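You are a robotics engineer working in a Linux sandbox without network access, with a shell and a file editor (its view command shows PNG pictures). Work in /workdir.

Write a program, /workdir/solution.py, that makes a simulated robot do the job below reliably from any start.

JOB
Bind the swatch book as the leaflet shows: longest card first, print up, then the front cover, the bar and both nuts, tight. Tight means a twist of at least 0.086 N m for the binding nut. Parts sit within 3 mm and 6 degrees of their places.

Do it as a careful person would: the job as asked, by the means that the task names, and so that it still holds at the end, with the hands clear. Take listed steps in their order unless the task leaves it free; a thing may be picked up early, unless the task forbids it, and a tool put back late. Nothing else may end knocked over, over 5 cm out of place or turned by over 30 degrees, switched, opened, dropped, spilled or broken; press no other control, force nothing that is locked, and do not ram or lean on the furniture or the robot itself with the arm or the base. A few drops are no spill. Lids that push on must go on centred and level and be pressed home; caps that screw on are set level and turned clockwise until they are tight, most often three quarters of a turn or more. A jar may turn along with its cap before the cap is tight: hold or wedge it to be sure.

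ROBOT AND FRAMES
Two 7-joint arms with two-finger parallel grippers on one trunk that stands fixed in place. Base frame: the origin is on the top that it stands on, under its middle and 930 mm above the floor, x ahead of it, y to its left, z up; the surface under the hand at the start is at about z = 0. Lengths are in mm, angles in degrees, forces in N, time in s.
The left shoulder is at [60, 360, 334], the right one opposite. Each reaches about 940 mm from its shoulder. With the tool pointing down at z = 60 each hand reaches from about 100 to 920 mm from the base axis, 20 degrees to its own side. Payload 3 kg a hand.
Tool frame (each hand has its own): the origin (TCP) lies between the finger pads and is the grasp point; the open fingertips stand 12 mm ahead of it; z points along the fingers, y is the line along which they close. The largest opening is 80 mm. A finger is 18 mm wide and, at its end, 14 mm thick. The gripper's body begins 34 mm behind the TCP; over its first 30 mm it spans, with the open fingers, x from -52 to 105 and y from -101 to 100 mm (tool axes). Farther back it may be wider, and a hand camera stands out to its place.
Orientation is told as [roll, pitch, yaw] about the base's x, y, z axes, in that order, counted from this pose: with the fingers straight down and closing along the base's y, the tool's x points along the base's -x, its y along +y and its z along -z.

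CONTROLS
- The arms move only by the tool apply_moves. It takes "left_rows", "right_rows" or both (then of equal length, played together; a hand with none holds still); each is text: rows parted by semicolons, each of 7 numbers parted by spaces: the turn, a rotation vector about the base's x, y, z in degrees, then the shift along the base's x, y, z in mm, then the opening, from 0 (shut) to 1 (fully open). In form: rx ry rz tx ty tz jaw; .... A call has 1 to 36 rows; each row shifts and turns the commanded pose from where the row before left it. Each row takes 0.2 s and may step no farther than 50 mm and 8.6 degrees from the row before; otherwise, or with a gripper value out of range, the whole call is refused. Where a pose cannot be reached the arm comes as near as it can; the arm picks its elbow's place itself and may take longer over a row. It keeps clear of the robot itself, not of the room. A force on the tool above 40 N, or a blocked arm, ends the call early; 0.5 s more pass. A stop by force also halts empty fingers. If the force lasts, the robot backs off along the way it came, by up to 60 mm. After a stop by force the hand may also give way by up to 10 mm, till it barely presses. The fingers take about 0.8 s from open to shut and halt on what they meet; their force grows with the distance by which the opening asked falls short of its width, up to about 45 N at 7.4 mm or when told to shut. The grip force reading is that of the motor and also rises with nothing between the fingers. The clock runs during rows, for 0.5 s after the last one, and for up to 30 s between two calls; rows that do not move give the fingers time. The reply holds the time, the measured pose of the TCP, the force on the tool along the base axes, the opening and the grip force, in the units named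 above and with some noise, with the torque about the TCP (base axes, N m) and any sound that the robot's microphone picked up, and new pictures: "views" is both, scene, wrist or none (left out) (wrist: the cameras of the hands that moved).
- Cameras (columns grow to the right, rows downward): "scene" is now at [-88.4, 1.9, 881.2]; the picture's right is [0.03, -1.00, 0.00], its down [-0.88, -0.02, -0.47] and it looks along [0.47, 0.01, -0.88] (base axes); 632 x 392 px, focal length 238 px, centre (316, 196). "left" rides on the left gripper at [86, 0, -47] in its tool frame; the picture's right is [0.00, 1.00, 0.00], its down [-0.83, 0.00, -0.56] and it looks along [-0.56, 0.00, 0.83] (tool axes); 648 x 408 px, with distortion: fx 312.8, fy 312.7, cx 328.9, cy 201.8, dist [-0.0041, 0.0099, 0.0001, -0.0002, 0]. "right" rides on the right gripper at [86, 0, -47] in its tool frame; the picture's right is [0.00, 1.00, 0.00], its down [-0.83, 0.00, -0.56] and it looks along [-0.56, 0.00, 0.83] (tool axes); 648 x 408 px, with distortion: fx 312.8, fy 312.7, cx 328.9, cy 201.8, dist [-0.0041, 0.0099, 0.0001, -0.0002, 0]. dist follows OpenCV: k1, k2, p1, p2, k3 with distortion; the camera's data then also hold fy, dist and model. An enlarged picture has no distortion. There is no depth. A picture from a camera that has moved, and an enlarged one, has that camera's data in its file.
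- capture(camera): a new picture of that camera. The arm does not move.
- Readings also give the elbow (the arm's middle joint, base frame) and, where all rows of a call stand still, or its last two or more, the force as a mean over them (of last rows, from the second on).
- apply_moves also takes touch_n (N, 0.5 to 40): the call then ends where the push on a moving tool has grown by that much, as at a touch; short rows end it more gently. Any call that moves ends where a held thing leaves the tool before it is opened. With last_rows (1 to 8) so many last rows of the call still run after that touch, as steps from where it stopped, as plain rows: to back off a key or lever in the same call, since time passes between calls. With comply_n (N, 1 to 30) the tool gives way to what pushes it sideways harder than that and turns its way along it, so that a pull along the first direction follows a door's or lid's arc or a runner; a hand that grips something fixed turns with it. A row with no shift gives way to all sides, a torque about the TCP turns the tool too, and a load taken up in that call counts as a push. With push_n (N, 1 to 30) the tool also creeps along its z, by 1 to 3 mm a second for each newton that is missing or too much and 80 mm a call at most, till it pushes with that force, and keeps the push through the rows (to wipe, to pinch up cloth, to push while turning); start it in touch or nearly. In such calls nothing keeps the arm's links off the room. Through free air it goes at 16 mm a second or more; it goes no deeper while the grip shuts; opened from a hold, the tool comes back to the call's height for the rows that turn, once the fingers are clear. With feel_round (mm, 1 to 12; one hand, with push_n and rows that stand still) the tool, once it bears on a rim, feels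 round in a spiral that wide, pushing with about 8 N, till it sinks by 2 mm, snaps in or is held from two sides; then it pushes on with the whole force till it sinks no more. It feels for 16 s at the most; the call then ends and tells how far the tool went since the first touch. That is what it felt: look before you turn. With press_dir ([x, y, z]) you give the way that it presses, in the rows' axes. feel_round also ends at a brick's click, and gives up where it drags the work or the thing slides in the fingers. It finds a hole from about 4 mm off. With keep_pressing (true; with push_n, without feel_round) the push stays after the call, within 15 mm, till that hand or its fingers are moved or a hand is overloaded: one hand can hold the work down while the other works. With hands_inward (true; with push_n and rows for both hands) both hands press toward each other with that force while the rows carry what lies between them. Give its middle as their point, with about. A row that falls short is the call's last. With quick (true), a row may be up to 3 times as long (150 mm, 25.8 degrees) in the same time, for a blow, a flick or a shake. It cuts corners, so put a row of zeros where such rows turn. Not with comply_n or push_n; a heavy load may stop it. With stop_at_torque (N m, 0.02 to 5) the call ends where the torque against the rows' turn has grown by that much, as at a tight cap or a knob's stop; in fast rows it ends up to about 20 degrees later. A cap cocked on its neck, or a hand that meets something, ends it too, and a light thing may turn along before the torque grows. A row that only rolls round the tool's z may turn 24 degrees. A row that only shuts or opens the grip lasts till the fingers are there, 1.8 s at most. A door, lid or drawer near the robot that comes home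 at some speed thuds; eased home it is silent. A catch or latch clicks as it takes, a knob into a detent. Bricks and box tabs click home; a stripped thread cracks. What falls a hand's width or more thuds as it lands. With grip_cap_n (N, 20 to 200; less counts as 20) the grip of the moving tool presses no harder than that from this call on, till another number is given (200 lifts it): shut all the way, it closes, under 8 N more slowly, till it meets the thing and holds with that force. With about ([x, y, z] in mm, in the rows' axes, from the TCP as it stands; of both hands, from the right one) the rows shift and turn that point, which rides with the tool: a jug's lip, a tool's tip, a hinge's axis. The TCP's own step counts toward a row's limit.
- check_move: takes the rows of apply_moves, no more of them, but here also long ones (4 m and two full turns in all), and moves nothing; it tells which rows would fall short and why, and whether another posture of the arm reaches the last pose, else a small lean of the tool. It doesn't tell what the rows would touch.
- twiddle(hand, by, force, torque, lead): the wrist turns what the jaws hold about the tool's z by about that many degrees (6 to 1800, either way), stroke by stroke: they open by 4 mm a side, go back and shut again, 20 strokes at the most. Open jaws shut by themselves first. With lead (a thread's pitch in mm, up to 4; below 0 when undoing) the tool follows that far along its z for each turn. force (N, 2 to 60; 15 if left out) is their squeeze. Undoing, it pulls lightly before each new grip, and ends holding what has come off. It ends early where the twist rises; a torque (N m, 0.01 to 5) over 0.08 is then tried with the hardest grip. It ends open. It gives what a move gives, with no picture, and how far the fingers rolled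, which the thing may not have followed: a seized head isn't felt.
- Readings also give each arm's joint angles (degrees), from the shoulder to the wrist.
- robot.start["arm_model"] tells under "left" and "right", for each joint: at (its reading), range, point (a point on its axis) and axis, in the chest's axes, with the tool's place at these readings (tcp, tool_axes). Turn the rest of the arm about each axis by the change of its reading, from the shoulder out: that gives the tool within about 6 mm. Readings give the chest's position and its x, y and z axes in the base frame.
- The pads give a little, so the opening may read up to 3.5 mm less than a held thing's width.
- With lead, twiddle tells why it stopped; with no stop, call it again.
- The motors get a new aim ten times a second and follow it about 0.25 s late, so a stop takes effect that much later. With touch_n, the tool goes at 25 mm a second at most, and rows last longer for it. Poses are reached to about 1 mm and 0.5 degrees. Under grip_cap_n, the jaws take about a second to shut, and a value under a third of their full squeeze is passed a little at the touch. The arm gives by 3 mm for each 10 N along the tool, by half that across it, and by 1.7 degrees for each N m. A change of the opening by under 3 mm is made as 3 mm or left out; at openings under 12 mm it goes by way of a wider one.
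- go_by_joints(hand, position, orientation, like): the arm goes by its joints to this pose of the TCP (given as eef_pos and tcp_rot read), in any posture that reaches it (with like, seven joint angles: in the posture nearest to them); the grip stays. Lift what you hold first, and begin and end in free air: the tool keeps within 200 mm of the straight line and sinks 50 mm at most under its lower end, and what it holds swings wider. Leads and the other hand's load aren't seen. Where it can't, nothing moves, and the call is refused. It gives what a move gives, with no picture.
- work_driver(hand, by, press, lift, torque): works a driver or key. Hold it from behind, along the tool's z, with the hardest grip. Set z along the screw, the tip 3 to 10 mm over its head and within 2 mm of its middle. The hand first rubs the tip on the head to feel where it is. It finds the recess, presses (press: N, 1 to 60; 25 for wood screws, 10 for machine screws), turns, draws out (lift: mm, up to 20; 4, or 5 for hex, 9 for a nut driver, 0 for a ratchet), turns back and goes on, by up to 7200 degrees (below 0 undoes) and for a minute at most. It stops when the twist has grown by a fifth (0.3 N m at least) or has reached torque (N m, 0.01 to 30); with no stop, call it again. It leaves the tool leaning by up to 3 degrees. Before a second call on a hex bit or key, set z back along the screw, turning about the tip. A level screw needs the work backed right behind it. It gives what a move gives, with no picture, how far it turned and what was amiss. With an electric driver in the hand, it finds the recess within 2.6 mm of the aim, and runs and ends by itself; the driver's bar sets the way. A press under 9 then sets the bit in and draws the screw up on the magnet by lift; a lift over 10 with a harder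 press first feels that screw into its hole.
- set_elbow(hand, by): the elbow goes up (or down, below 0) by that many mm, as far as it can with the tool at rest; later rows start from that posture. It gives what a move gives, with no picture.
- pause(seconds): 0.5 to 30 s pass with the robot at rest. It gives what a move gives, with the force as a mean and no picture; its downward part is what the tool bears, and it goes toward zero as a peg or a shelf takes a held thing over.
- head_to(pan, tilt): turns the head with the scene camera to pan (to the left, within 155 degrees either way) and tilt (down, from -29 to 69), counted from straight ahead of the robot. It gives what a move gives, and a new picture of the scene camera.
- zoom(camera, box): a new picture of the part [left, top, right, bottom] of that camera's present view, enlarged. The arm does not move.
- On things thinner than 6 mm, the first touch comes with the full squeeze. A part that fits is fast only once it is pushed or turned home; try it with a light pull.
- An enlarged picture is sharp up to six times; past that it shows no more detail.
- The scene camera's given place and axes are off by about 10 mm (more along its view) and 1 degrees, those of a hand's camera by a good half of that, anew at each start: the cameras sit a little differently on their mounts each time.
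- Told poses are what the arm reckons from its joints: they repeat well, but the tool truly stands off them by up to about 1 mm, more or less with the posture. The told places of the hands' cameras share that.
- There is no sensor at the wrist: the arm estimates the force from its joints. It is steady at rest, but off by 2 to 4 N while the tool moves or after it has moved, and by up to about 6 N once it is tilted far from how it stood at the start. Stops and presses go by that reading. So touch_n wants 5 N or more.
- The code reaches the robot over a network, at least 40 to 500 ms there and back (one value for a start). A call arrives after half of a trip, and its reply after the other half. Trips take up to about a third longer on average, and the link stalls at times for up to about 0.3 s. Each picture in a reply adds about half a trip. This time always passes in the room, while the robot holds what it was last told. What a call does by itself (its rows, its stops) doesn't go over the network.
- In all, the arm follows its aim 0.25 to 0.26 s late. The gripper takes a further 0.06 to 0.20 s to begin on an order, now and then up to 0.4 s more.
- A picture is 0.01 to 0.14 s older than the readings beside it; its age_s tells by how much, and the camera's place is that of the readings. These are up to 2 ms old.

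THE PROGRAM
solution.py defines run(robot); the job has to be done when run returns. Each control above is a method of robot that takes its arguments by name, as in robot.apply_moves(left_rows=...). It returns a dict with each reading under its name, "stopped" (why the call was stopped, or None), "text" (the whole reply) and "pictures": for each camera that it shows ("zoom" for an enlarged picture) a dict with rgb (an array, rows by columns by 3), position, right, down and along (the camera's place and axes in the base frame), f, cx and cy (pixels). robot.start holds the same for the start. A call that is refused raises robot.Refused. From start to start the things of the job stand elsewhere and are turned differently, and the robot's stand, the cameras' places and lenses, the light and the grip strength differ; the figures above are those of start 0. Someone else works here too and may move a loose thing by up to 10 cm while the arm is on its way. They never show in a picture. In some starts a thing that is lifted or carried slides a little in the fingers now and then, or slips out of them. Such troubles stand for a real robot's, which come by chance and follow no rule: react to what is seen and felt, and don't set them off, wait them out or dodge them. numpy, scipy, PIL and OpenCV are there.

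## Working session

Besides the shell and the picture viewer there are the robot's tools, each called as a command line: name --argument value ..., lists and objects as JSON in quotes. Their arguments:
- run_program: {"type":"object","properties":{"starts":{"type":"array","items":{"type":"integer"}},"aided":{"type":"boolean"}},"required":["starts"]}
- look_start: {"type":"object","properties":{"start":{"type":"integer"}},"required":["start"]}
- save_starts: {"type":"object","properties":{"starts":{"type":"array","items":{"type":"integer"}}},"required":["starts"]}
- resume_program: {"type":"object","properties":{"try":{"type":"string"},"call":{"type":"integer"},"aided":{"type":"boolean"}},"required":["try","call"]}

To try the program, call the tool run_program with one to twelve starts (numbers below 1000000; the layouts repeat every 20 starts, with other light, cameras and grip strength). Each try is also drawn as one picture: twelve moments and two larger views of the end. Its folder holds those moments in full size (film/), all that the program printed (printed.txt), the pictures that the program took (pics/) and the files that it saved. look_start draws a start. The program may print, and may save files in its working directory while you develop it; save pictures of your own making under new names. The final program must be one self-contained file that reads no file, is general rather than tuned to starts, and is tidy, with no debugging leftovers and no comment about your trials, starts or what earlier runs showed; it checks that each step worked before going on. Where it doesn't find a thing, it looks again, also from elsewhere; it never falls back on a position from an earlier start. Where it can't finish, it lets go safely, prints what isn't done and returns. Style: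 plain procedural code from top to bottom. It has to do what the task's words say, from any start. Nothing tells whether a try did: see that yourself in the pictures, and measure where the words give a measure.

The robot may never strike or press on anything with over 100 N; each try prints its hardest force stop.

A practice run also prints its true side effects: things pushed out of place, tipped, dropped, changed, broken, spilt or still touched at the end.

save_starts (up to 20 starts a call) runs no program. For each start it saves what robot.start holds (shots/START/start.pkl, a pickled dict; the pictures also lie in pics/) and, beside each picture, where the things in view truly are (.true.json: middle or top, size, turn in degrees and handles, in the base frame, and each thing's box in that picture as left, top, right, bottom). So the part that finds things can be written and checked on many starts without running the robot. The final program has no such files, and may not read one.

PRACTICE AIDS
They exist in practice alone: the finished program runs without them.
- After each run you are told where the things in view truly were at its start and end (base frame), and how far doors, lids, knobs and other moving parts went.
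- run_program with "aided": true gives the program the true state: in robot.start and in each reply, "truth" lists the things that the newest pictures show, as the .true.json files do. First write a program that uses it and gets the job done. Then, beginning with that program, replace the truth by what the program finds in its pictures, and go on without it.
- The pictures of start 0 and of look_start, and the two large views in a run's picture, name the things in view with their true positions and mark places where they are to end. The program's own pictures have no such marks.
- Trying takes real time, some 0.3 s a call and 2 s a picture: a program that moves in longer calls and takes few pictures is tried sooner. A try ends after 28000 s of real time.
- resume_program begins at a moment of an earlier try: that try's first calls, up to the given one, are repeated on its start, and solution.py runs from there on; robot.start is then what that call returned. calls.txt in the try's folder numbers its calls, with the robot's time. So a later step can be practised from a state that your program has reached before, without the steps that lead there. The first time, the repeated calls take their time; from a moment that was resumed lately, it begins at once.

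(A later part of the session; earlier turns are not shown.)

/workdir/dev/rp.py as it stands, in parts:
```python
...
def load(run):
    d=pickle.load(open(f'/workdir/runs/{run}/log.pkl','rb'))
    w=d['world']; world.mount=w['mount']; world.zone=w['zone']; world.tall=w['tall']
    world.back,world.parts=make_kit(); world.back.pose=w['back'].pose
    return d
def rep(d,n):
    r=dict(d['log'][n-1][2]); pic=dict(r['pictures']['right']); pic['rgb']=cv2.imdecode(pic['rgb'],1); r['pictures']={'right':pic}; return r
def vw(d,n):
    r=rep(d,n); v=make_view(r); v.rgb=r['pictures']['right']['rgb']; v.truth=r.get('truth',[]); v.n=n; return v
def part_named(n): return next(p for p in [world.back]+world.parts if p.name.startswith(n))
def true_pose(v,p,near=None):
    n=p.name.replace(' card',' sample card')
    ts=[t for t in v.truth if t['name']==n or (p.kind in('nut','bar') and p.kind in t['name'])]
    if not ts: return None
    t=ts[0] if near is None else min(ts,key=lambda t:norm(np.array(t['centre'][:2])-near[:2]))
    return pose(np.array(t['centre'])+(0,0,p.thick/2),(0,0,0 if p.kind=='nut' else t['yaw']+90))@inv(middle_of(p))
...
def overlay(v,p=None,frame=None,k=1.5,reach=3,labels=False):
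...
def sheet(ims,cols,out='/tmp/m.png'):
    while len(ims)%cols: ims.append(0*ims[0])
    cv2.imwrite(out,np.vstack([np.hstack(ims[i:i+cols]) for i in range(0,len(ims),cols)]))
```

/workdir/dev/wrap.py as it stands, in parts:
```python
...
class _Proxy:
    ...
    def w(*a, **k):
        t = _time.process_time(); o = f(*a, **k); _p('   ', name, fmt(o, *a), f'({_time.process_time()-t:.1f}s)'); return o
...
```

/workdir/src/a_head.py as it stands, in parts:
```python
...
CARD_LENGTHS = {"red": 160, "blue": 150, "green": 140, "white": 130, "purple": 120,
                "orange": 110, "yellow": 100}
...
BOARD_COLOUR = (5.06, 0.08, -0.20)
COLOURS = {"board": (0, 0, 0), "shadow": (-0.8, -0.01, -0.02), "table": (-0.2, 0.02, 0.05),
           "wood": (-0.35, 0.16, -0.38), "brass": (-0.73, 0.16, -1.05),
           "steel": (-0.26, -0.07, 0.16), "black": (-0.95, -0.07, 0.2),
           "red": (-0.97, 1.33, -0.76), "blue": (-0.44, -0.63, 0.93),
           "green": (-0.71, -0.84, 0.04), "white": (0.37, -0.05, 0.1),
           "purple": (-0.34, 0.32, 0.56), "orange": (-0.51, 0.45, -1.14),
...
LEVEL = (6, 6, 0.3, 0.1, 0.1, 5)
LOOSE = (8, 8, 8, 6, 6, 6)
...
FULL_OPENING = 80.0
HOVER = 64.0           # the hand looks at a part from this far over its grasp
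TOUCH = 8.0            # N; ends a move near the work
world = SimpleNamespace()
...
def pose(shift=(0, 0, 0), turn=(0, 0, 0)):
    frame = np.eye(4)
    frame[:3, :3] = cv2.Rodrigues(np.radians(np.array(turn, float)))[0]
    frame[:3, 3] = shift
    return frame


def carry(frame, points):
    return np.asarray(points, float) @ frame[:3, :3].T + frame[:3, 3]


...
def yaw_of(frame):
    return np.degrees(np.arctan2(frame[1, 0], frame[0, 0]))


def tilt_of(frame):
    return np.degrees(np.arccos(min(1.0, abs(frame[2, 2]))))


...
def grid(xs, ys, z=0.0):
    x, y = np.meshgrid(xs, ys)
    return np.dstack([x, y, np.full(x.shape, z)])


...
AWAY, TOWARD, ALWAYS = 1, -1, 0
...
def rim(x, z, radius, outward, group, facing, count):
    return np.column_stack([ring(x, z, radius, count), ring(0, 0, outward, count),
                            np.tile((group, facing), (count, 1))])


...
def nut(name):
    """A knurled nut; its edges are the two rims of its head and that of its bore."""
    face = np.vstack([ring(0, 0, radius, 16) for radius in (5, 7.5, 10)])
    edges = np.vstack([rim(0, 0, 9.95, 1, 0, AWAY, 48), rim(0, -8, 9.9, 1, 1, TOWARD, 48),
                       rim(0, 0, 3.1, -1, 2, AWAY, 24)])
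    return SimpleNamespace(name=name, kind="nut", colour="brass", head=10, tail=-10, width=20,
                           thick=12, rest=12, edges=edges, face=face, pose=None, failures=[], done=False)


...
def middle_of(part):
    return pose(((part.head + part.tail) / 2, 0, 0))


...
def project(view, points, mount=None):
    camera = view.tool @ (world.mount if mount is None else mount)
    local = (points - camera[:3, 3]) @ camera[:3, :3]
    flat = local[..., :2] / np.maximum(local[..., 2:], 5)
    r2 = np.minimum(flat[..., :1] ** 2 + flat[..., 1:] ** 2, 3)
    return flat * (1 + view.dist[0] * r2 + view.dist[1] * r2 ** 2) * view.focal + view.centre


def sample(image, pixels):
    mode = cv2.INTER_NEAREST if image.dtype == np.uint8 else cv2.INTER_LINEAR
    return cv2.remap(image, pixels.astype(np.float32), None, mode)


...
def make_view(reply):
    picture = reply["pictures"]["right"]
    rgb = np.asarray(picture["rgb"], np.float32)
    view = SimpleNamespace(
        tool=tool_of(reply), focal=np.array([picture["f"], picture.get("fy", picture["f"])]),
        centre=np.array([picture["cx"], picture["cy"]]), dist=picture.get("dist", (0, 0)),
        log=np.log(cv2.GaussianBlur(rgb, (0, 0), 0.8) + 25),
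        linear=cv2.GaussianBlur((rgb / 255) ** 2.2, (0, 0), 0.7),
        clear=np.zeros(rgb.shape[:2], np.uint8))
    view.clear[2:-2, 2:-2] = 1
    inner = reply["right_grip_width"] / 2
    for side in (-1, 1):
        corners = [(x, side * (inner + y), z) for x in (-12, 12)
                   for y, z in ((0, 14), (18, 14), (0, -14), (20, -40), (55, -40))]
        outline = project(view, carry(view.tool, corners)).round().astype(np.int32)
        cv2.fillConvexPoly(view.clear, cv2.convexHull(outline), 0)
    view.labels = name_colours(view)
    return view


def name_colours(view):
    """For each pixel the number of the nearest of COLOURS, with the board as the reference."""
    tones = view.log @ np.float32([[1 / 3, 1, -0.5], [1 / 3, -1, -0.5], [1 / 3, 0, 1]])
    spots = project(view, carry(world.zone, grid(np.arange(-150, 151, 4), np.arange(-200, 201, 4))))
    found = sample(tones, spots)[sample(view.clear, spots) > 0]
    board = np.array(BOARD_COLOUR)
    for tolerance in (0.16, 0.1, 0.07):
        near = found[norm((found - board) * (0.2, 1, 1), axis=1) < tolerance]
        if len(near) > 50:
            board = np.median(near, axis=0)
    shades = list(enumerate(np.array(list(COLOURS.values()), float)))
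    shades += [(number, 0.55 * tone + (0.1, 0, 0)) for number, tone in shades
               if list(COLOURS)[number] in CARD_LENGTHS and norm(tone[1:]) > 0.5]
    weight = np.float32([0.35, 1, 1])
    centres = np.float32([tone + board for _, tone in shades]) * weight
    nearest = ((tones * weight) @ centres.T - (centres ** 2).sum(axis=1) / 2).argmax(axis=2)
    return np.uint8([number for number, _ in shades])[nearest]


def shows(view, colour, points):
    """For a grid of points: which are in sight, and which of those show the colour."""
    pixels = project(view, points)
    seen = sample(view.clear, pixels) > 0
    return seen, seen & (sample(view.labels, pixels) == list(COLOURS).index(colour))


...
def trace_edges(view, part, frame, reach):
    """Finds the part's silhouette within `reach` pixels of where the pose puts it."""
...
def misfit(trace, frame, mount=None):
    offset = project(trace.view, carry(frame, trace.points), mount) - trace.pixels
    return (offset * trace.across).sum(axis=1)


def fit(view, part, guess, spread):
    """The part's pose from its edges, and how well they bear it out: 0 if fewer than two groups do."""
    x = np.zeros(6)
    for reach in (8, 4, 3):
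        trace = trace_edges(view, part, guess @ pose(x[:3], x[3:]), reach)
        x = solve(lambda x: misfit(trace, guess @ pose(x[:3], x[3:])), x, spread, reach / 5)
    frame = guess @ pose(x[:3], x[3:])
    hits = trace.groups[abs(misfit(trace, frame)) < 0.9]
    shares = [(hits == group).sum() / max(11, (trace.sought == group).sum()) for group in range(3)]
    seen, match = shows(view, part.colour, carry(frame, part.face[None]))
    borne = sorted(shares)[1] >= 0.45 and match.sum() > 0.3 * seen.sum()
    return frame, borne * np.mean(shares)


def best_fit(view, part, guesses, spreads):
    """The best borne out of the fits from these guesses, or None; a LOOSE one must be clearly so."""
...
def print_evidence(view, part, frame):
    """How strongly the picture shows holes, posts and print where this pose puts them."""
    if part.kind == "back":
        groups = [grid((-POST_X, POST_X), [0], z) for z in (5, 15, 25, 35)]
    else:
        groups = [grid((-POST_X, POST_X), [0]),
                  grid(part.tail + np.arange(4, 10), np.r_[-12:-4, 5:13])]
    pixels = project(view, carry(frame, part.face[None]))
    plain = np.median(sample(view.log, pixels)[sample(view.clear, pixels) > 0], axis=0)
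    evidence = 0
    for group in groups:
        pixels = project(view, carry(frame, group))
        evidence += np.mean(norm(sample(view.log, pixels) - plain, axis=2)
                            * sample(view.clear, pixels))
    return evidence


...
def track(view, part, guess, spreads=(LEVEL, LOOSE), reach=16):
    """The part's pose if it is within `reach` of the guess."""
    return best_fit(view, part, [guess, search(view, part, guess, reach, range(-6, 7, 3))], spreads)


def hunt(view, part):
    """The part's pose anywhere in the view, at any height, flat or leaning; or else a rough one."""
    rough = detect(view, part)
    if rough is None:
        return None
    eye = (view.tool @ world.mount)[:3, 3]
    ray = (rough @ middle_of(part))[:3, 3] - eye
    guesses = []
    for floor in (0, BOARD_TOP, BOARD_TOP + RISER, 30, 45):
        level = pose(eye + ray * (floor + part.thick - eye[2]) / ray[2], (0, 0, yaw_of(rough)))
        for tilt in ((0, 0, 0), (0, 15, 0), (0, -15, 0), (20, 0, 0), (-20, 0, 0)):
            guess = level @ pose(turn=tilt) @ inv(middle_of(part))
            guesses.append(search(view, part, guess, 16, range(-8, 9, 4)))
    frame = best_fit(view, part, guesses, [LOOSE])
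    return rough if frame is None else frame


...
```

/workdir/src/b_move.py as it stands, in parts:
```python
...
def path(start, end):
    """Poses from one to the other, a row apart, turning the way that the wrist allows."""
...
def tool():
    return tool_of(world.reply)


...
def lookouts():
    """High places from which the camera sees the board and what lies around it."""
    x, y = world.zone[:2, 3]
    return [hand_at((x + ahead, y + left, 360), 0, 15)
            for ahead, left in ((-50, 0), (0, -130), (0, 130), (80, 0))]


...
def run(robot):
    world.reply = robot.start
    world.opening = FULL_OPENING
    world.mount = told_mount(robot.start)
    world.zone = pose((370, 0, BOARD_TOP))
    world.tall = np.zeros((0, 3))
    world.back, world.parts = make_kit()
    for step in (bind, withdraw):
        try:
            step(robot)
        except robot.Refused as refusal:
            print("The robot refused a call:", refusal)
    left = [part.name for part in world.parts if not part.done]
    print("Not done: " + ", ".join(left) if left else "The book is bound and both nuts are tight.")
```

View /workdir/start0/pics/000_right.png

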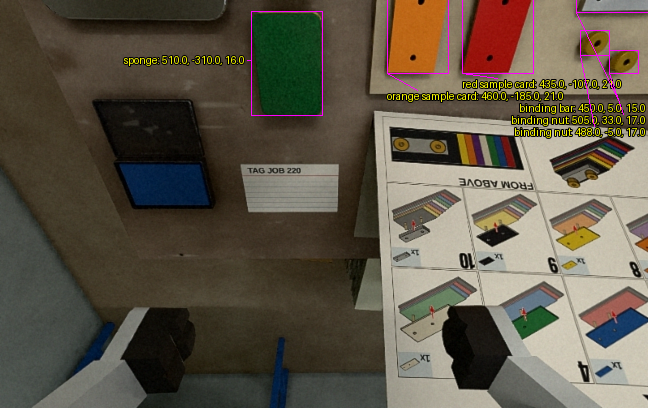

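```bash
cd /workdir && ls runs/015_start43 runs/015_start41; cat dev/t_init.py dev/cache_init.py; nproc; cat runs/015_start43/trace.txt | cut -c1-200 | sed -n 1,60p
```

```text
runs/015_start41:
calls.txt
film
film.png
log.pkl
pics
printed.txt
solution.py
trace.txt

runs/015_start43:
calls.txt
film
film.png
log.pkl
pics
printed.txt
solution.py
trace.txt
import sys,pickle,time,os; os.system("cat src/a_head.py src/b_move.py > /tmp/sol.py"); sys.path.insert(0,"/tmp")
from sol import *
import sol as A
np.set_printoptions(precision=2,suppress=True,linewidth=200)
def reply(e): return {'right_eef_pos':e['pos'],'right_tcp_rot':e['rot'],'right_grip_width':e['width'],'pictures':{'right':e['pic']}}
def truths(log):
    T={}
    for e in log:
        for t in e['truth']:
            if t['name']=='binding nut': T.setdefault('nuts',set()).add(tuple(t['centre']))
            else: T[t['name'].replace(' sample','').replace('binding ','')]=t
    return T
def err(p,frame,T):
    if frame is None: return np.full(4,np.nan)
    c=(frame@middle_of(p))[:3,3]
    if p.kind=='nut': t=min(T['nuts'],key=lambda t:norm(c[:2]-t[:2])); return np.r_[c-t-(0,0,6),0]
    t=T[p.name]; m=180 if p.kind=='bar' else 360
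    return np.r_[c[:2]-t['centre'][:2],c[2]-11-p.rest,(yaw_of(frame)-t['yaw']-90+m/2)%m-m/2]
def init(s,verbose=True):
    d=pickle.load(open(f'runs/012_start{s}/log.pkl','rb')); log=d['log']; T=truths(log); R={e['tag']:reply(e) for e in log}
    world.mount=told_mount(d['start']); m0=world.mount; world.zone=pose((370,0,BOARD_TOP)); world.back,world.parts=make_kit(); allp=[world.back]+world.parts
    t0=time.process_time()
    v=make_view(R['first'])
    for p in allp: p.pose=detect(v,p)
    E=np.array([err(p,p.pose,T) for p in allp]); t1=time.process_time()
    E[:,:2]-=np.nanmedian(E[:,:2],0)
    if verbose: print(s,'first: max dev',np.max(abs(E),0),'t %.1f'%(t1-t0),end=' ')
    c=np.mean([(p.pose@middle_of(p))[:3,3] for p in allp if p.pose is not None and p.kind=='card'],0); world.zone=pose((c[0],c[1],BOARD_TOP))
    views=[make_view(R[k]) for k in ('s3','s1','s2','y0','y90','y180lean')]
    ok=calibrate(views); t2=time.process_time()
    dm=inv(m0)@world.mount
    E=np.array([err(p,p.pose,T) for p in allp[:10]])
    if verbose: print('cal',ok,dm[:3,3],turn_of(dm),'t %.1f'%(t2-t1),'mean',E.mean(0),'sd',E.std(0))
    return R,T,views
if __name__=='__main__':
  for s in map(int,sys.argv[1:]):
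    R,T,views=init(s)
    for tag,k in (('white',3),('red',0),('cover',7),('nuts',8),('nuts',9),('nuts',10)):
        v=make_view(R[tag]); p=world.parts[k]
        print('    ',p.name.ljust(12),err(p,track(v,p,p.pose,LEVEL),T),err(p,f:=track(v,p,p.pose,LOOSE),T),None if f is None else tilt_of(f).round(1))
def crop(view,part,frame,half,k,reach=2):
    rgb=np.clip(np.exp(view.log)-25,0,255).astype(np.uint8) if not hasattr(view,'rgb') else view.rgb
    c=project(view,carry(frame,[0,0,-part.thick/2])); x0,y0=np.round(c).astype(int)-half
    M=np.array([[k,0,(-x0+.5)*k-.5],[0,k,(-y0+.5)*k-.5]],float)
    im=cv2.warpAffine(np.ascontiguousarray(rgb[...,::-1]),M,(2*half[0]*k,2*half[1]*k),flags=cv2.INTER_CUBIC)
    t=trace_edges(view,part,frame,reach)
    for p in project(view,carry(frame,t.points)): cv2.circle(im,tuple(np.round(M@np.r_[p,1]).astype(int)),1,(255,255,0),-1)
    for p in t.pixels: cv2.circle(im,tuple(np.round(M@np.r_[p,1]).astype(int)),1,(0,0,255),-1)
    return im
import sys; sys.path.insert(0,'dev')
from t_init import *
out={}
for s in (21,22,23,24,27,29,31,32,34,35,36,38):
    R,T,views=init(s,False)
    out[s]=dict(world=dict(world.__dict__),R=R,T=T)
pickle.dump(out,open('/tmp/inits.pkl','wb'))
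2
#1 2.8 apply_m 10  [641.0, -235.7, 272.9] [0.0, 0.0, 0.0] F [-0.7, -0.5, -0.1] w 80.0  
#2 6.4 apply_m 14  [319.4, 0.5, 359.9] [0.0, 14.9, 0.2] F [1.9, -0.6, 0.6] w 80.0  
#3 7.2 apply_m 1 {'views': 'wrist'} [319.8, 0.5, 360.0] [0.0, 14.9, 0.2] F [2.0, -0.7, 0.5] w 80.0  
#4 9.6 apply_m 1  [321.1, -33.8, 360.0] [0.1, 14.9, -0.3] F [-0.9, 1.5, 0.0] w 80.0  
#5 10.5 apply_m 1 {'views': 'wrist'} [321.2, -33.3, 359.8] [0.0, 14.9, -0.3] F [-0.6, 1.0, -0.1] w 80.0  
#6 11.6 apply_m 2  [322.2, 36.2, 359.9] [-0.3, 15.5, 0.1] F [-0.2, -0.1, -0.2] w 80.0  
#7 12.5 apply_m 1 {'views': 'wrist'} [321.9, 36.3, 359.9] [-0.1, 15.4, 0.1] F [-0.8, 0.2, 0.1] w 80.0  
#8 13.6 apply_m 2  [381.4, 1.4, 360.6] [0.1, 15.0, 0.2] F [0.6, 0.7, 1.2] w 80.0  
#9 14.5 apply_m 1 {'views': 'wrist'} [381.4, 1.4, 360.7] [0.0, 14.9, 0.1] F [0.9, 0.4, 1.0] w 80.0  
#10 21.4 apply_m 31  [380.9, 1.8, 110.3] [0.1, 0.1, 179.6] F [-0.3, 0.8, 1.2] w 80.0  
#11 22.3 apply_m 1 {'views': 'wrist'} [380.8, 1.5, 110.3] [0.2, 0.1, 179.6] F [-0.8, 0.5, 1.0] w 80.0  
#12 25.5 apply_m 12  [382.6, 1.4, 109.6] [-0.2, -0.1, 90.2] F [-0.2, 0.0, 0.4] w 80.0  
#13 26.3 apply_m 1 {'views': 'wrist'} [382.7, 1.3, 109.6] [-0.2, -0.1, 90.3] F [-0.1, 0.1, 0.4] w 80.0  
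#14 29.5 apply_m 12  [381.3, 1.3, 109.7] [-0.1, -0.3, -0.2] F [0.4, -0.5, 0.5] w 80.0  
#15 30.4 apply_m 1 {'views': 'wrist'} [381.3, 1.3, 109.8] [0.0, -0.3, 0.0] F [0.5, -0.5, 0.5] w 80.0  
    calibrate True (1.3s)
    track back cover [324.7   4.8  15.2] [ 0. -0.  0.] T[325.0, 5.0, 34.0] -90.0 0 (0.0s)
    choose_grip [10.  0.  4.] [ 0. -0.  0.] (0.0s)
#16 34.0 apply_m 6  [487.4, -106.9, 90.4] [0.1, 0.2, -0.1] F [-1.2, -0.5, 0.1] w 60.0  
#17 34.9 apply_m 1 {'views': 'wrist'} [486.8, -107.4, 90.1] [0.1, 0.2, 0.0] F [-0.9, 0.3, 0.1] w 60.0  
    track red card [ 435.  -107.1   22. ] [-0.  -0.1  0.1] T[435.0, -107.0, 21.0] -90.0 0 (0.0s)
    choose_grip [10.  0.  4.] [ 0. -0.  0.] (0.0s)
#18 38.3 apply_m 2 {'touch_n': 8.0} [487.3, -106.4, 25.9] [0.1, 0.2, -0.1] F [0.8, 0.4, 0.7] w 60.0  
#19 39.1 apply_m 1 {'views': 'wrist'} [487.1, -106.6, 25.8] [0.1, 0.2, 0.0] F [0.6, 0.4, 0.7] w 60.0  
    track red card [ 435.4 -107.1   22. ] [-0.   0.   0.2] T[435.0, -107.0, 21.0] -90.0 0 (0.0s)
#20 40.9 apply_m 1 {'grip_cap_n': 20} [487.2, -106.5, 25.8] [0.1, 0.2, 0.0] F [0.6, 0.5, 0.9] w 47.4  
#21 43.5 apply_m 2 {'touch_n': 8.0} [487.1, -106.7, 75.1] [0.1, 0.2, 0.0] F [-0.2, 0.1, -1.1] w 47.4  
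#22 45.0 apply_m 4  [381.3, 6.1, 74.3] [0.1, 0.1, 0.0] F [-1.1, -0.3, 0.3] w 47.4  
#23 45.8 apply_m 1 {'views': 'wrist'} [382.1, 5.5, 74.6] [0.1, 0.2, 0.0] F [-1.1, 0.1, 0.7] w 47.4  
    track red card [330.3   5.1  70.8] [-0.   0.   0.4] T[330.0, 6.0, 69.0] -90.0 0 (0.0s)
    measure_held [9.8 0.  3.8] [ 0.1  0.2 -0.4] (0.1s)
#24 47.3 apply_m 1 {'touch_n': 8.0} [381.1, 5.1, 57.4] [0.1, 0.1, -0.6] F [0.7, 0.2, -0.2] w 47.4  
#25 48.2 apply_m 1 {'views': 'wrist'} [381.1, 5.0, 57.5] [0.1, 0.1, -0.6] F [0.4, 0.2, -0.3] w 47.4  
    track red card [329.3   5.2  53.6] [-0.  -0.1 -0.2] T[329.0, 5.0, 52.0] -90.0 0 (0.0s)
    measure_held [9.8 0.  3.8] [ 0.1  0.2 -0.4] (0.1s)
#26 49.6 apply_m 1 {'touch_n': 8.0} [381.1, 5.6, 52.3] [0.2, 0.0, -0.6] F [0.4, 1.3, 0.3] w 47.3 stopped in row 1 (right hand): the force on the tool changed by as much as was asked; the commanded pos
#27 51.2 apply_m 1 {'touch_n': 8.0} [381.3, 4.3, 28.1] [0.1, 0.1, -0.1] F [0.9, 1.8, 0.0] w 47.3  
#28 52.0 apply_m 1 {'views': 'wrist'} [381.3, 4.2, 28.3] [0.1, 0.1, -0.1] F [0.8, 1.8, 0.2] w 47.3  
    track red card [329.6   4.   27.2] [0.1 2.8 0.2] T[329.0, 4.0, 26.0] -90.0 3 (0.0s)
    measure_held [9.6 0.  3.6] [ 0.  -2.7 -0.3] (0.1s)
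#29 53.2 apply_m 1  [381.3, 4.2, 28.3] [0.1, 0.1, -0.1] F [0.5, 1.4, 0.6] w 60.2  
    choose_grip [10.   0.   9.5] [ 0. -0.  0.] (0.0s)
#30 54.7 apply_m 4  [381.6, 3.9, 91.5] [0.1, 0.1, -0.1] F [0.5, 1.2, 0.6] w 60.2  
#31 55.6 apply_m 1 {'views': 'wrist'} [381.7, 4.0, 91.3] [0.1, 0.1, -0.1] F [0.5, 1.3, 0.7] w 60.2  
    track red card [329.4   3.8  17.5] [ 0.  -0.1  0.2] T[329.0, 4.0, 17.0] -90.0 0 (0.0s)
    place =========== red card True book [371.7   4.3  15. ] [0. 0. 0.] (0.7s)
    choose_grip [10.  0.  4.] [ 0. -0.  0.] (0.0s)
#32 57.6 apply_m 5  [356.3, 195.7, 89.4] [0.0, 0.1, -0.1] F [-0.1, -0.2, 0.8] w 60.2  
#33 58.4 apply_m 1 {'views': 'wrist'} [356.6, 195.3, 89.5] [0.1, 0.1, -0.1] F [-0.1, -0.2, 0.7] w 60.2  
    track blue card [310.1 194.8  22.2] [-0.   0.   0.1] T[310.0, 195.0, 21.0] -90.0 0 (0.0s)
    choose_grip [10.  0.  4.] [ 0. -0.  0.] (0.0s)
#34 62.0 apply_m 2 {'touch_n': 8.0} [357.2, 195.2, 25.7] [-0.3, 0.0, 0.3] F [-0.8, 0.4, 0.9] w 60.2  
#35 62.9 apply_m 1 {'views': 'wrist'} [357.3, 195.2, 25.7] [-0.3, 0.0, 0.4] F [-1.0, 0.5, 0.7] w 60.2  
    track blue card [310.4 194.7  21.8] [ 0.  -0.   0.1] T[310.0, 195.0, 21.0] -90.0 0 (0.0s)
#36 64.7 apply_m 1 {'grip_cap_n': 20} [357.3, 195.2, 25.7] [-0.3, 0.0, 0.4] F [-0.9, 0.6, 1.0] w 47.4  
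#37 67.3 apply_m 2 {'touch_n': 8.0} [358.2, 194.7, 75.4] [-0.4, 0.0, 0.4] F [0.2, 0.5, -0.4] w 47.4  
#38 69.0 apply_m 5  [381.1, 5.1, 75.3] [-0.3, 0.0, 0.4] F [-0.6, 0.5, -0.3] w 47.4  
#39 69.8 apply_m 1 {'views': 'wrist'} [381.3, 5.2, 75.3] [-0.3, 0.0, 0.4] F [-0.1, 0.9, 0.7] w 47.4  
    track blue card [334.3   4.8  71.5] [ 0.1 -0.   0.4] T[334.0, 5.0, 70.0] -90.0 0 (0.0s)
    measure_held [10.   0.   3.8] [-0.4  0.  -0. ] (0.1s)
```

```bash
cd /workdir && cp -r src /tmp/src_bak_1 && python3 - <<'E'
import re
p='src/a_head.py'; s=open(p).read()
s=s.replace('''    edges = np.vstack([rim(0, 0, 9.95, 1, 0, AWAY, 48), rim(0, -8, 9.9, 1, 1, TOWARD, 48),
                       rim(0, 0, 3.1, -1, 2, AWAY, 24)])''','''    edges = np.vstack([rim(0, -0.35, 10, 1, 0, AWAY, 48), rim(0, -8.2, 10.15, 1, 1, TOWARD, 48),
                       rim(0, -0.2, 3.1, -1, 2, AWAY, 24)])''')
s=s.replace('''    view.labels = name_colours(view)
    return view


def name_colours(view):
    """For each pixel the number of the nearest of COLOURS, with the board as the reference."""
    tones = view.log @ np.float32([[1 / 3, 1, -0.5], [1 / 3, -1, -0.5], [1 / 3, 0, 1]])
    spots = project(view, carry(world.zone, grid(np.arange(-150, 151, 4), np.arange(-200, 201, 4))))
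    found = sample(tones, spots)[sample(view.clear, spots) > 0]
    board = np.array(BOARD_COLOUR)
    for tolerance in (0.16, 0.1, 0.07):
        near = found[norm((found - board) * (0.2, 1, 1), axis=1) < tolerance]
        if len(near) > 50:
            board = np.median(near, axis=0)
    shades = list(enumerate(np.array(list(COLOURS.values()), float)))
    shades += [(number, 0.55 * tone + (0.1, 0, 0)) for number, tone in shades
               if list(COLOURS)[number] in CARD_LENGTHS and norm(tone[1:]) > 0.5]
    weight = np.float32([0.35, 1, 1])
    centres = np.float32([tone + board for _, tone in shades]) * weight
    nearest = ((tones * weight) @ centres.T - (centres ** 2).sum(axis=1) / 2).argmax(axis=2)
    return np.uint8([number for number, _ in shades])[nearest]
''','''    view.tones = view.log @ np.float32([[1 / 3, 1, -0.5], [1 / 3, -1, -0.5], [1 / 3, 0, 1]])
    view.tones -= board_tone(view)
    view.labels = name_colours(view.tones)
    return view


def in_sight(view, image, points):
    """What the image holds at those of a grid of points that the fingers do not hide."""
    pixels = project(view, points)
    return sample(image, pixels)[sample(view.clear, pixels) > 0]


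def board_tone(view):
    """The board's tone. Its tint is learnt from high up, since lower down a card may fill the view."""
    spots = carry(world.zone, grid(np.arange(-150, 151, 4), np.arange(-200, 201, 4)))
    found = in_sight(view, view.tones, spots)
    if view.tool[2, 3] > LOOKOUT_HEIGHT - 10:
        world.board = np.array(BOARD_COLOUR)
        for tolerance in (0.16, 0.1, 0.07):
            near = found[norm((found - world.board) * (0.2, 1, 1), axis=1) < tolerance]
            if len(near) > 50:
                world.board = np.median(near, axis=0)
    near = found[norm(found[:, 1:] - world.board[1:], axis=1) < 0.05]
    return np.r_[np.median(near[:, 0]), world.board[1:]] if len(near) > 50 else world.board


def name_colours(tones):
    """For each pixel the number of the nearest of COLOURS; glare may make a card paler."""
    shades = list(enumerate(np.array(list(COLOURS.values()), float)))
    shades += [(number, 0.55 * tone + (0.1, 0, 0)) for number, tone in shades
               if list(COLOURS)[number] in CARD_LENGTHS and norm(tone[1:]) > 0.5]
    weight = np.float32([0.35, 1, 1])
    centres = np.float32([tone for _, tone in shades]) * weight
    nearest = ((tones * weight) @ centres.T - (centres ** 2).sum(axis=1) / 2).argmax(axis=2)
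    return np.uint8([number for number, _ in shades])[nearest]


def has_hue(view, part, frame):
    """Whether the part's face, where the pose puts it, has the part's hue in any light."""
    tones = in_sight(view, view.tones, carry(frame, part.face[None]))
    if len(tones) == 0:
        return False
    tint, own = complex(*np.median(tones, axis=0)[1:]), complex(*COLOURS[part.colour][1:])
    if abs(own) < 0.4:
        return abs(tint) < 0.4
    return abs(tint) > 0.3 and abs(np.angle(tint / own, deg=True)) < 12
''')
s=s.replace('''    x = np.zeros(6)
    for reach in (8, 4, 3):''','''    x = np.zeros(6)
    spread = (*spread[:5], 0.01) if part.kind == "nut" else spread
    for reach in (8, 4, 3):''')
s=s.replace('''    seen, match = shows(view, part.colour, carry(frame, part.face[None]))
    borne = sorted(shares)[1] >= 0.45 and match.sum() > 0.3 * seen.sum()
''','''    borne = sorted(shares)[1] >= 0.45 and has_hue(view, part, frame)
''')
s=s.replace('''    pixels = project(view, carry(frame, part.face[None]))
    plain = np.median(sample(view.log, pixels)[sample(view.clear, pixels) > 0], axis=0)
''','''    plain = np.median(in_sight(view, view.log, carry(frame, part.face[None])), axis=0)
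''')
s=s.replace('''HOVER = 64.0 ''','''LOOKOUT_HEIGHT = 360.0
HOVER = 64.0 ''')
s=s.replace("frame = best_fit(view, part, guesses, [LOOSE])","frame = best_fit(view, part, guesses, [LEVEL, LOOSE])")
open(p,'w').write(s)
p='src/b_move.py'; s=open(p).read()
s=s.replace("y + left, 360), 0, 15)","y + left, LOOKOUT_HEIGHT), 0, 15)")
s=s.replace("    world.tall = np.zeros((0, 3))\n","    world.board = np.array(BOARD_COLOUR)\n    world.tall = np.zeros((0, 3))\n")
open(p,'w').write(s)
p='dev/rp.py'; s=open(p).read()
s=s.replace("world.back.pose=w['back'].pose\n","world.back.pose=w['back'].pose\n    world.board=np.array(BOARD_COLOUR); [vw(d,n) for n in (3,9)]\n")
open(p,'w').write(s)
E
cat > dev/t_track.py <<'E'
"""replays every track() of logged tries, from the truth perturbed"""
import sys; sys.path.insert(0,'dev')
from rp import *
rng=np.random.default_rng(0)
def events(run):
    n=0; L=open(f'runs/{run}/trace.txt').read().split('\n')
    for i,l in enumerate(L):
        m=re.match(r'#(\d+)',l)
        if m: n=int(m.group(1))
        m=re.match(r'\s+track (\w+ ?\w*) (None|\[.*?\] \[.*?\])',l)
        if m:
            name=m.group(1).replace(' None','').strip()
            v=None if m.group(2)=='None' else np.array(re.sub(r'[\[\]]',' ',m.group(2)).split(),float)
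            yield n,name,v,'measure_held' in L[i+1]
if __name__=='__main__':
  for run in sys.argv[1:]:
    d=load(run); print(run,'board',world.board); E={}
    for n,name,old,held in events(run):
        p=part_named(name); v=vw(d,n)
        if p.kind=='back': continue
        T=true_pose(v,p,None if old is None else old[:3])
        if T is None: print(n,name,'no truth'); continue
        if old is not None and p.kind=='bar' and abs((yaw_of(T)-old[5]+180)%360-180)>90: T=T@pose(turn=(0,0,180))
        g=T@pose(rng.normal(0,1,3)*(1.5,1.5,0.2),rng.normal(0,1,3)*(0,0,1))
        f=track(v,p,g)
        if f is None: print('  ',n,name,'FAIL old',old,'held',held); continue
        e=np.r_[((f@middle_of(p))-(T@middle_of(p)))[:3,3],tilt_of(f)]
        E.setdefault((p.kind,held),[]).append(e)
        if abs(e[:3]).max()>1.8: print('  ',n,name,'err',e,held)
    for k,e in E.items(): print('  ',k,len(e),'mean',np.mean(e,0),'sd',np.std(e,0))
E
export OMP_NUM_THREADS=1; python3 dev/t_track.py 014_start40 015_start41 015_start42 015_start43 015_start44
```

```text
014_start40 board [ 5.13  0.03 -0.13]
   ('card', False) 6 mean [-0.14  0.03 -0.58  0.1 ] sd [0.24 0.24 0.26 0.06]
   ('card', True) 6 mean [ 0.04 -0.04 -0.2   0.28] sd [0.31 0.34 0.29 0.31]
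015_start41 board [ 5.05  0.07 -0.19]
   ('card', False) 24 mean [-0.17  0.13 -0.57  0.07] sd [0.25 0.18 0.29 0.05]
   ('card', True) 28 mean [-0.08  0.03 -0.23  0.41] sd [0.48 0.29 0.43 1.02]
   ('bar', False) 3 mean [-0.09  0.18 -0.16  0.02] sd [0.24 0.2  0.02 0.01]
   ('bar', True) 3 mean [-0.28  0.31 -0.06  0.01] sd [0.19 0.29 0.04 0.  ]
   ('nut', False) 6 mean [-0.38  0.28  0.09  0.01] sd [0.46 0.29 0.26 0.  ]
   ('nut', True) 4 mean [-0.17  0.28  0.08  0.97] sd [0.57 0.17 0.22 1.65]
015_start42 board [ 5.13  0.08 -0.17]
   ('card', False) 24 mean [ 0.06  0.39 -0.46  0.07] sd [0.38 0.22 0.31 0.04]
   ('card', True) 28 mean [ 0.02  0.43 -0.2   0.28] sd [0.54 0.3  0.3  0.55]
   ('bar', False) 3 mean [-0.15  0.6  -0.12  0.01] sd [0.19 0.11 0.13 0.01]
   ('bar', True) 3 mean [-0.39  0.51 -0.23  0.02] sd [0.17 0.39 0.17 0.01]
   ('nut', False) 6 mean [0.01 0.4  0.05 0.01] sd [0.27 0.18 0.16 0.  ]
   ('nut', True) 4 mean [0.08 0.33 0.27 0.01] sd [0.66 0.14 0.14 0.01]
015_start43 board [ 5.16  0.07 -0.2 ]
   93 white card FAIL old None held True
   101 white card FAIL old [449.3 116.1  21.9   0.    0.   -0.3] held False
   ('card', False) 26 mean [-0.14 -0.08 -0.58  0.04] sd [0.35 0.27 0.24 0.03]
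   ('card', True) 14 mean [ 0.09 -0.13  0.02  0.33] sd [0.47 0.28 0.21 0.71]
015_start44 board [ 5.2   0.08 -0.15]
   181 outer nut err [ 3.34  0.   -3.05  0.44] True
   227 inner nut err [15.48  8.18 -6.53  7.48] True
   ('card', False) 24 mean [ 0.08  0.27 -0.88  0.09] sd [0.28 0.18 0.26 0.06]
   ('card', True) 28 mean [ 0.25  0.29 -0.66  0.49] sd [0.35 0.32 0.38 0.81]
   ('bar', False) 6 mean [ 0.16  0.29 -0.44  0.02] sd [0.21 0.13 0.14 0.01]
   ('bar', True) 3 mean [-0.37  0.08 -0.25  0.02] sd [0.15 0.32 0.19 0.01]
   ('nut', False) 16 mean [-0.2   0.27  0.08  0.01] sd [0.19 0.25 0.23 0.01]
   ('nut', True) 4 mean [ 4.29  2.19 -2.41  1.98] sd [6.68 3.47 2.68 3.18]
```

```bash
cd /workdir && export OMP_NUM_THREADS=1; sed -n '/^#88 /,/^#104 /p' runs/015_start43/trace.txt | cut -c1-170; sed -n '/^#178 /,/^#184 /p;/^#224 /,/^#230 /p' runs/015_start44/trace.txt | cut -c1-200; cat > /tmp/t.py <<'E'
import sys; sys.path.insert(0,'dev')
from rp import *
ims=[]
d=load('015_start43')
for n in (93,101):
    v=vw(d,n); p=part_named('white'); T=true_pose(v,p)
    for sp in (LEVEL,LOOSE):
        f,s=fit(v,p,T,sp); tr=trace_edges(v,p,f,3); hits=tr.groups[abs(misfit(tr,f))<0.9]
        print(n,s,[( (hits==g).sum(),(tr.sought==g).sum()) for g in range(3)],has_hue(v,p,f),np.median(in_sight(v,v.tones,carry(f,p.face[None])),0),(inv(T)@f)[:3,3],tilt_of(f))
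    ims.append(overlay(v,p,T,1.2))
d=load('015_start44')
for n in (181,227):
    v=vw(d,n); p=part_named('outer'); T=true_pose(v,p,v.tool[:3,3]); print(n,[t for t in v.truth if 'nut' in t['name']])
    ims.append(overlay(v,p,T,1.2))
sheet(ims,2)
E
python3 /tmp/t.py
```

```text
#88 153.2 apply_m 2 {'touch_n': 8.0} [427.6, 116.8, 25.5] [0.2, -0.1, 179.4] F [0.0, -0.4, 0.2] w 60.4  
#89 154.1 apply_m 1 {'views': 'wrist'} [427.8, 116.7, 25.8] [0.2, -0.1, 179.3] F [0.0, -0.4, 0.1] w 60.4  
    track white card [449.8 116.6  22.1] [ 0.   0.  -0.7] T[450.0, 117.0, 21.0] -91.0 0 (0.0s)
#90 155.9 apply_m 1 {'grip_cap_n': 20} [428.0, 116.5, 25.8] [-0.3, -0.2, 179.3] F [-0.2, 0.8, -0.8] w 47.3  
#91 158.5 apply_m 2 {'touch_n': 8.0} [427.9, 116.4, 75.0] [-0.3, -0.1, 179.3] F [0.2, -0.3, -0.5] w 47.3  
#92 159.9 apply_m 4  [322.4, 3.6, 74.1] [0.3, 0.3, 179.7] F [0.2, 0.9, -0.7] w 47.3  
#93 160.8 apply_m 1 {'views': 'wrist'} [322.6, 4.0, 74.0] [0.4, 0.2, 179.8] F [0.0, 0.7, -0.5] w 47.3  
    track white card None T[345.0, 4.0, 69.0] -90.0 1 (0.0s)
    measure_held None (0.1s)
#94 161.8 apply_m 1 {'touch_n': 8.0} [322.5, 4.1, 75.1] [0.4, 0.3, 179.8] F [1.0, 0.4, -0.8] w 47.2  
#95 163.3 apply_m 4  [428.6, 117.2, 74.6] [-0.1, -0.3, 179.4] F [-0.6, 0.2, -0.1] w 47.2  
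#96 165.9 apply_m 2 {'touch_n': 8.0} [427.5, 116.4, 25.6] [-0.5, -0.4, 179.4] F [-0.4, 0.8, 0.1] w 47.2  
#97 166.9 apply_m 1  [427.5, 116.4, 25.6] [-0.6, -0.5, 179.4] F [-0.4, 0.6, 0.0] w 60.2  
    choose_grip [-48.6   0.    4. ] [  0.  -0. 180.] (0.0s)
#98 168.4 apply_m 4  [427.9, 117.6, 90.2] [0.1, 0.3, 179.4] F [0.5, 0.7, -0.7] w 60.2  
#99 169.3 apply_m 1 {'views': 'wrist'} [428.0, 116.8, 90.3] [0.1, 0.3, 179.3] F [1.2, 0.4, -0.4] w 60.2  
    track white card [449.4 116.1  21.6] [-0.   0.1 -0.3] T[450.0, 116.0, 21.0] -90.0 0 (0.0s)
    choose_grip [-48.6   0.    4. ] [  0.  -0. 180.] (0.0s)
#100 172.7 apply_m 2 {'touch_n': 8.0} [427.8, 115.8, 25.5] [0.2, -0.2, 179.8] F [0.5, 1.1, 1.2] w 60.2  
#101 173.6 apply_m 1 {'views': 'wrist'} [427.9, 115.8, 25.6] [0.2, -0.2, 179.8] F [0.6, 1.0, 1.2] w 60.2  
    track white card [449.3 116.1  21.9] [ 0.   0.  -0.3] T[450.0, 116.0, 21.0] -90.0 0 (0.0s)
#102 175.4 apply_m 1 {'grip_cap_n': 20} [427.9, 115.7, 25.6] [0.2, -0.2, 179.8] F [0.6, 1.2, 1.4] w 47.3  
#103 178.0 apply_m 2 {'touch_n': 8.0} [427.6, 115.8, 75.2] [0.2, -0.2, 179.8] F [0.5, 1.1, -0.7] w 47.3  
#104 179.4 apply_m 4  [323.1, 3.5, 74.3] [0.1, -0.2, 179.8] F [0.1, 0.9, -0.4] w 47.3  
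#178 291.6 apply_m 1 {'views': 'wrist'} [398.2, 55.7, 82.4] [0.2, -0.2, 3.8] F [-0.8, -0.5, 0.1] w 19.2  
    track outer nut [396.7  55.6  79.9] [ 0.1 -0.2  0.5] T[523.0, 75.0, 17.0] 78.0 0 T[398.0, 55.0, 74.0] -90.0 0 (0.0s)
    measure_held [1.5 0.1 2.5] [ 0.1 -0.   3.3] (0.1s)
#179 293.4 apply_m 1 {'touch_n': 8.0} [397.9, 56.2, 70.7] [0.2, -0.2, 3.3] F [-0.9, 0.9, -0.4] w 19.2 stopped in row 1 (right hand): the force on the tool changed by as much as was asked; the commande
#180 294.2 apply_m 1 {'touch_n': 8.0} [397.6, 54.9, 66.9] [0.2, -0.1, 3.3] F [-0.7, 0.3, 0.3] w 19.2  
#181 295.1 apply_m 1 {'views': 'wrist'} [397.7, 54.9, 66.8] [0.2, -0.2, 3.3] F [-0.5, 0.3, 0.3] w 19.2  
    track outer nut [398.5  54.9  63.7] [ 0.1 -0.1 -1.4] T[523.0, 75.0, 17.0] 78.0 0 T[397.0, 55.0, 60.0] -92.0 11 (0.0s)
    measure_held [-0.8  0.   3.1] [ 0.1 -0.1  4.7] (0.1s)
#182 296.3 apply_m 1  [397.7, 54.9, 66.8] [0.2, -0.2, 3.3] F [-0.7, 0.2, 0.6] w 32.2  
    choose_grip [0.  0.  2.5] [ 0. -0.  0.] (0.0s)
#183 297.8 apply_m 4  [396.1, 55.6, 132.3] [0.0, 0.0, 0.3] F [-1.1, 0.0, -0.3] w 32.2  
#184 298.7 apply_m 1 {'views': 'wrist'} [396.2, 55.6, 132.2] [0.0, 0.1, 0.4] F [-1.1, -0.2, -0.4] w 32.2  
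#224 520.0 apply_m 1 {'touch_n': 8.0} [349.9, 56.0, 71.7] [0.0, 0.3, 25.1] F [-0.4, 0.8, -0.6] w 19.0 stopped in row 1 (right hand): the force on the tool changed by as much as was asked; the commande
#225 521.1 apply_m 1 {'touch_n': 8.0} [349.7, 56.5, 71.4] [0.0, 0.2, 25.1] F [-1.1, 0.5, -0.2] w 19.0 stopped in row 1 (right hand): the force on the tool changed by as much as was asked; the commande
#226 525.8 apply_m 4 {'push_n': 5, 'feel_round': 2, 'press_dir': [0, 0, -1]} [346.6, 54.1, 65.6] [0.1, 0.0, 25.1] F [0.6, 1.0, 1.6] w 19.0 stopped in row 4 (right hand): it sank and bears again, or is
#227 526.7 apply_m 1 {'views': 'wrist'} [346.6, 54.1, 65.6] [0.1, 0.0, 25.1] F [0.4, 0.9, 1.0] w 19.0  
    track inner nut [347.5  54.6  63.1] [ 0.1 -0.2  0.2] T[348.0, 54.0, 57.0] 99.0 0 T[396.0, 54.0, 53.0] -112.0 0 (0.0s)
    measure_held [-0.9 -0.5  2.5] [ 0.1  0.2 24.9] (0.1s)
#228 528.0 apply_m 1  [346.5, 54.0, 65.5] [0.1, 0.0, 25.1] F [0.2, 0.9, 0.8] w 32.0  
    choose_grip [0.  0.  2.5] [ 0. -0.  0.] (0.0s)
#229 530.1 apply_m 7  [348.1, 55.6, 131.7] [-0.1, -0.1, 0.0] F [-1.1, -0.2, -0.4] w 32.0  
#230 531.0 apply_m 1 {'views': 'wrist'} [348.2, 55.5, 131.6] [-0.1, -0.1, 0.2] F [-0.9, 0.0, -0.2] w 32.0  
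93 0.5915678524374176 [(np.int64(45), np.int64(47)), (np.int64(0), np.int64(0)), (np.int64(18), np.int64(22))] True [-0.17 -0.05  0.08] [-0.54 -0.19  0.07] 0.19691489659718042
93 0.637330754352031 [(np.int64(45), np.int64(47)), (np.int64(0), np.int64(0)), (np.int64(21), np.int64(22))] True [-0.17 -0.05  0.08] [-0.52 -0.07  0.12] 0.8423140944779655
101 0.6523809523809524 [(np.int64(65), np.int64(70)), (np.int64(0), np.int64(0)), (np.int64(22), np.int64(22))] True [ 0.05 -0.03  0.02] [-0.68 -0.06 -0.64] 0.02008275710419429
101 0.6476190476190476 [(np.int64(65), np.int64(70)), (np.int64(0), np.int64(0)), (np.int64(22), np.int64(22))] True [ 0.05 -0.03  0.02] [-0.68 -0.07 -0.65] 0.06576074050489815
181 [{'name': 'binding nut', 'centre': [523.0, 75.0, 17.0], 'size': [20.0, 20.0, 12.0], 'yaw': 78.0, 'tilt': 0, 'foot_top_z': [11.0, 23.0]}, {'name': 'binding nut', 'centre': [397.0, 55.0, 60.0], 'size': [20.0, 20.0, 12.0], 'yaw': -92.0, 'tilt': 11, 'foot_top_z': [52.0, 68.0]}]
227 [{'name': 'binding nut', 'centre': [348.0, 54.0, 57.0], 'size': [20.0, 20.0, 12.0], 'yaw': 99.0, 'tilt': 0, 'foot_top_z': [51.0, 63.0]}, {'name': 'binding nut', 'centre': [396.0, 54.0, 53.0], 'size': [20.0, 20.0, 12.0], 'yaw': -112.0, 'tilt': 0, 'foot_top_z': [47.0, 59.0]}]
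```

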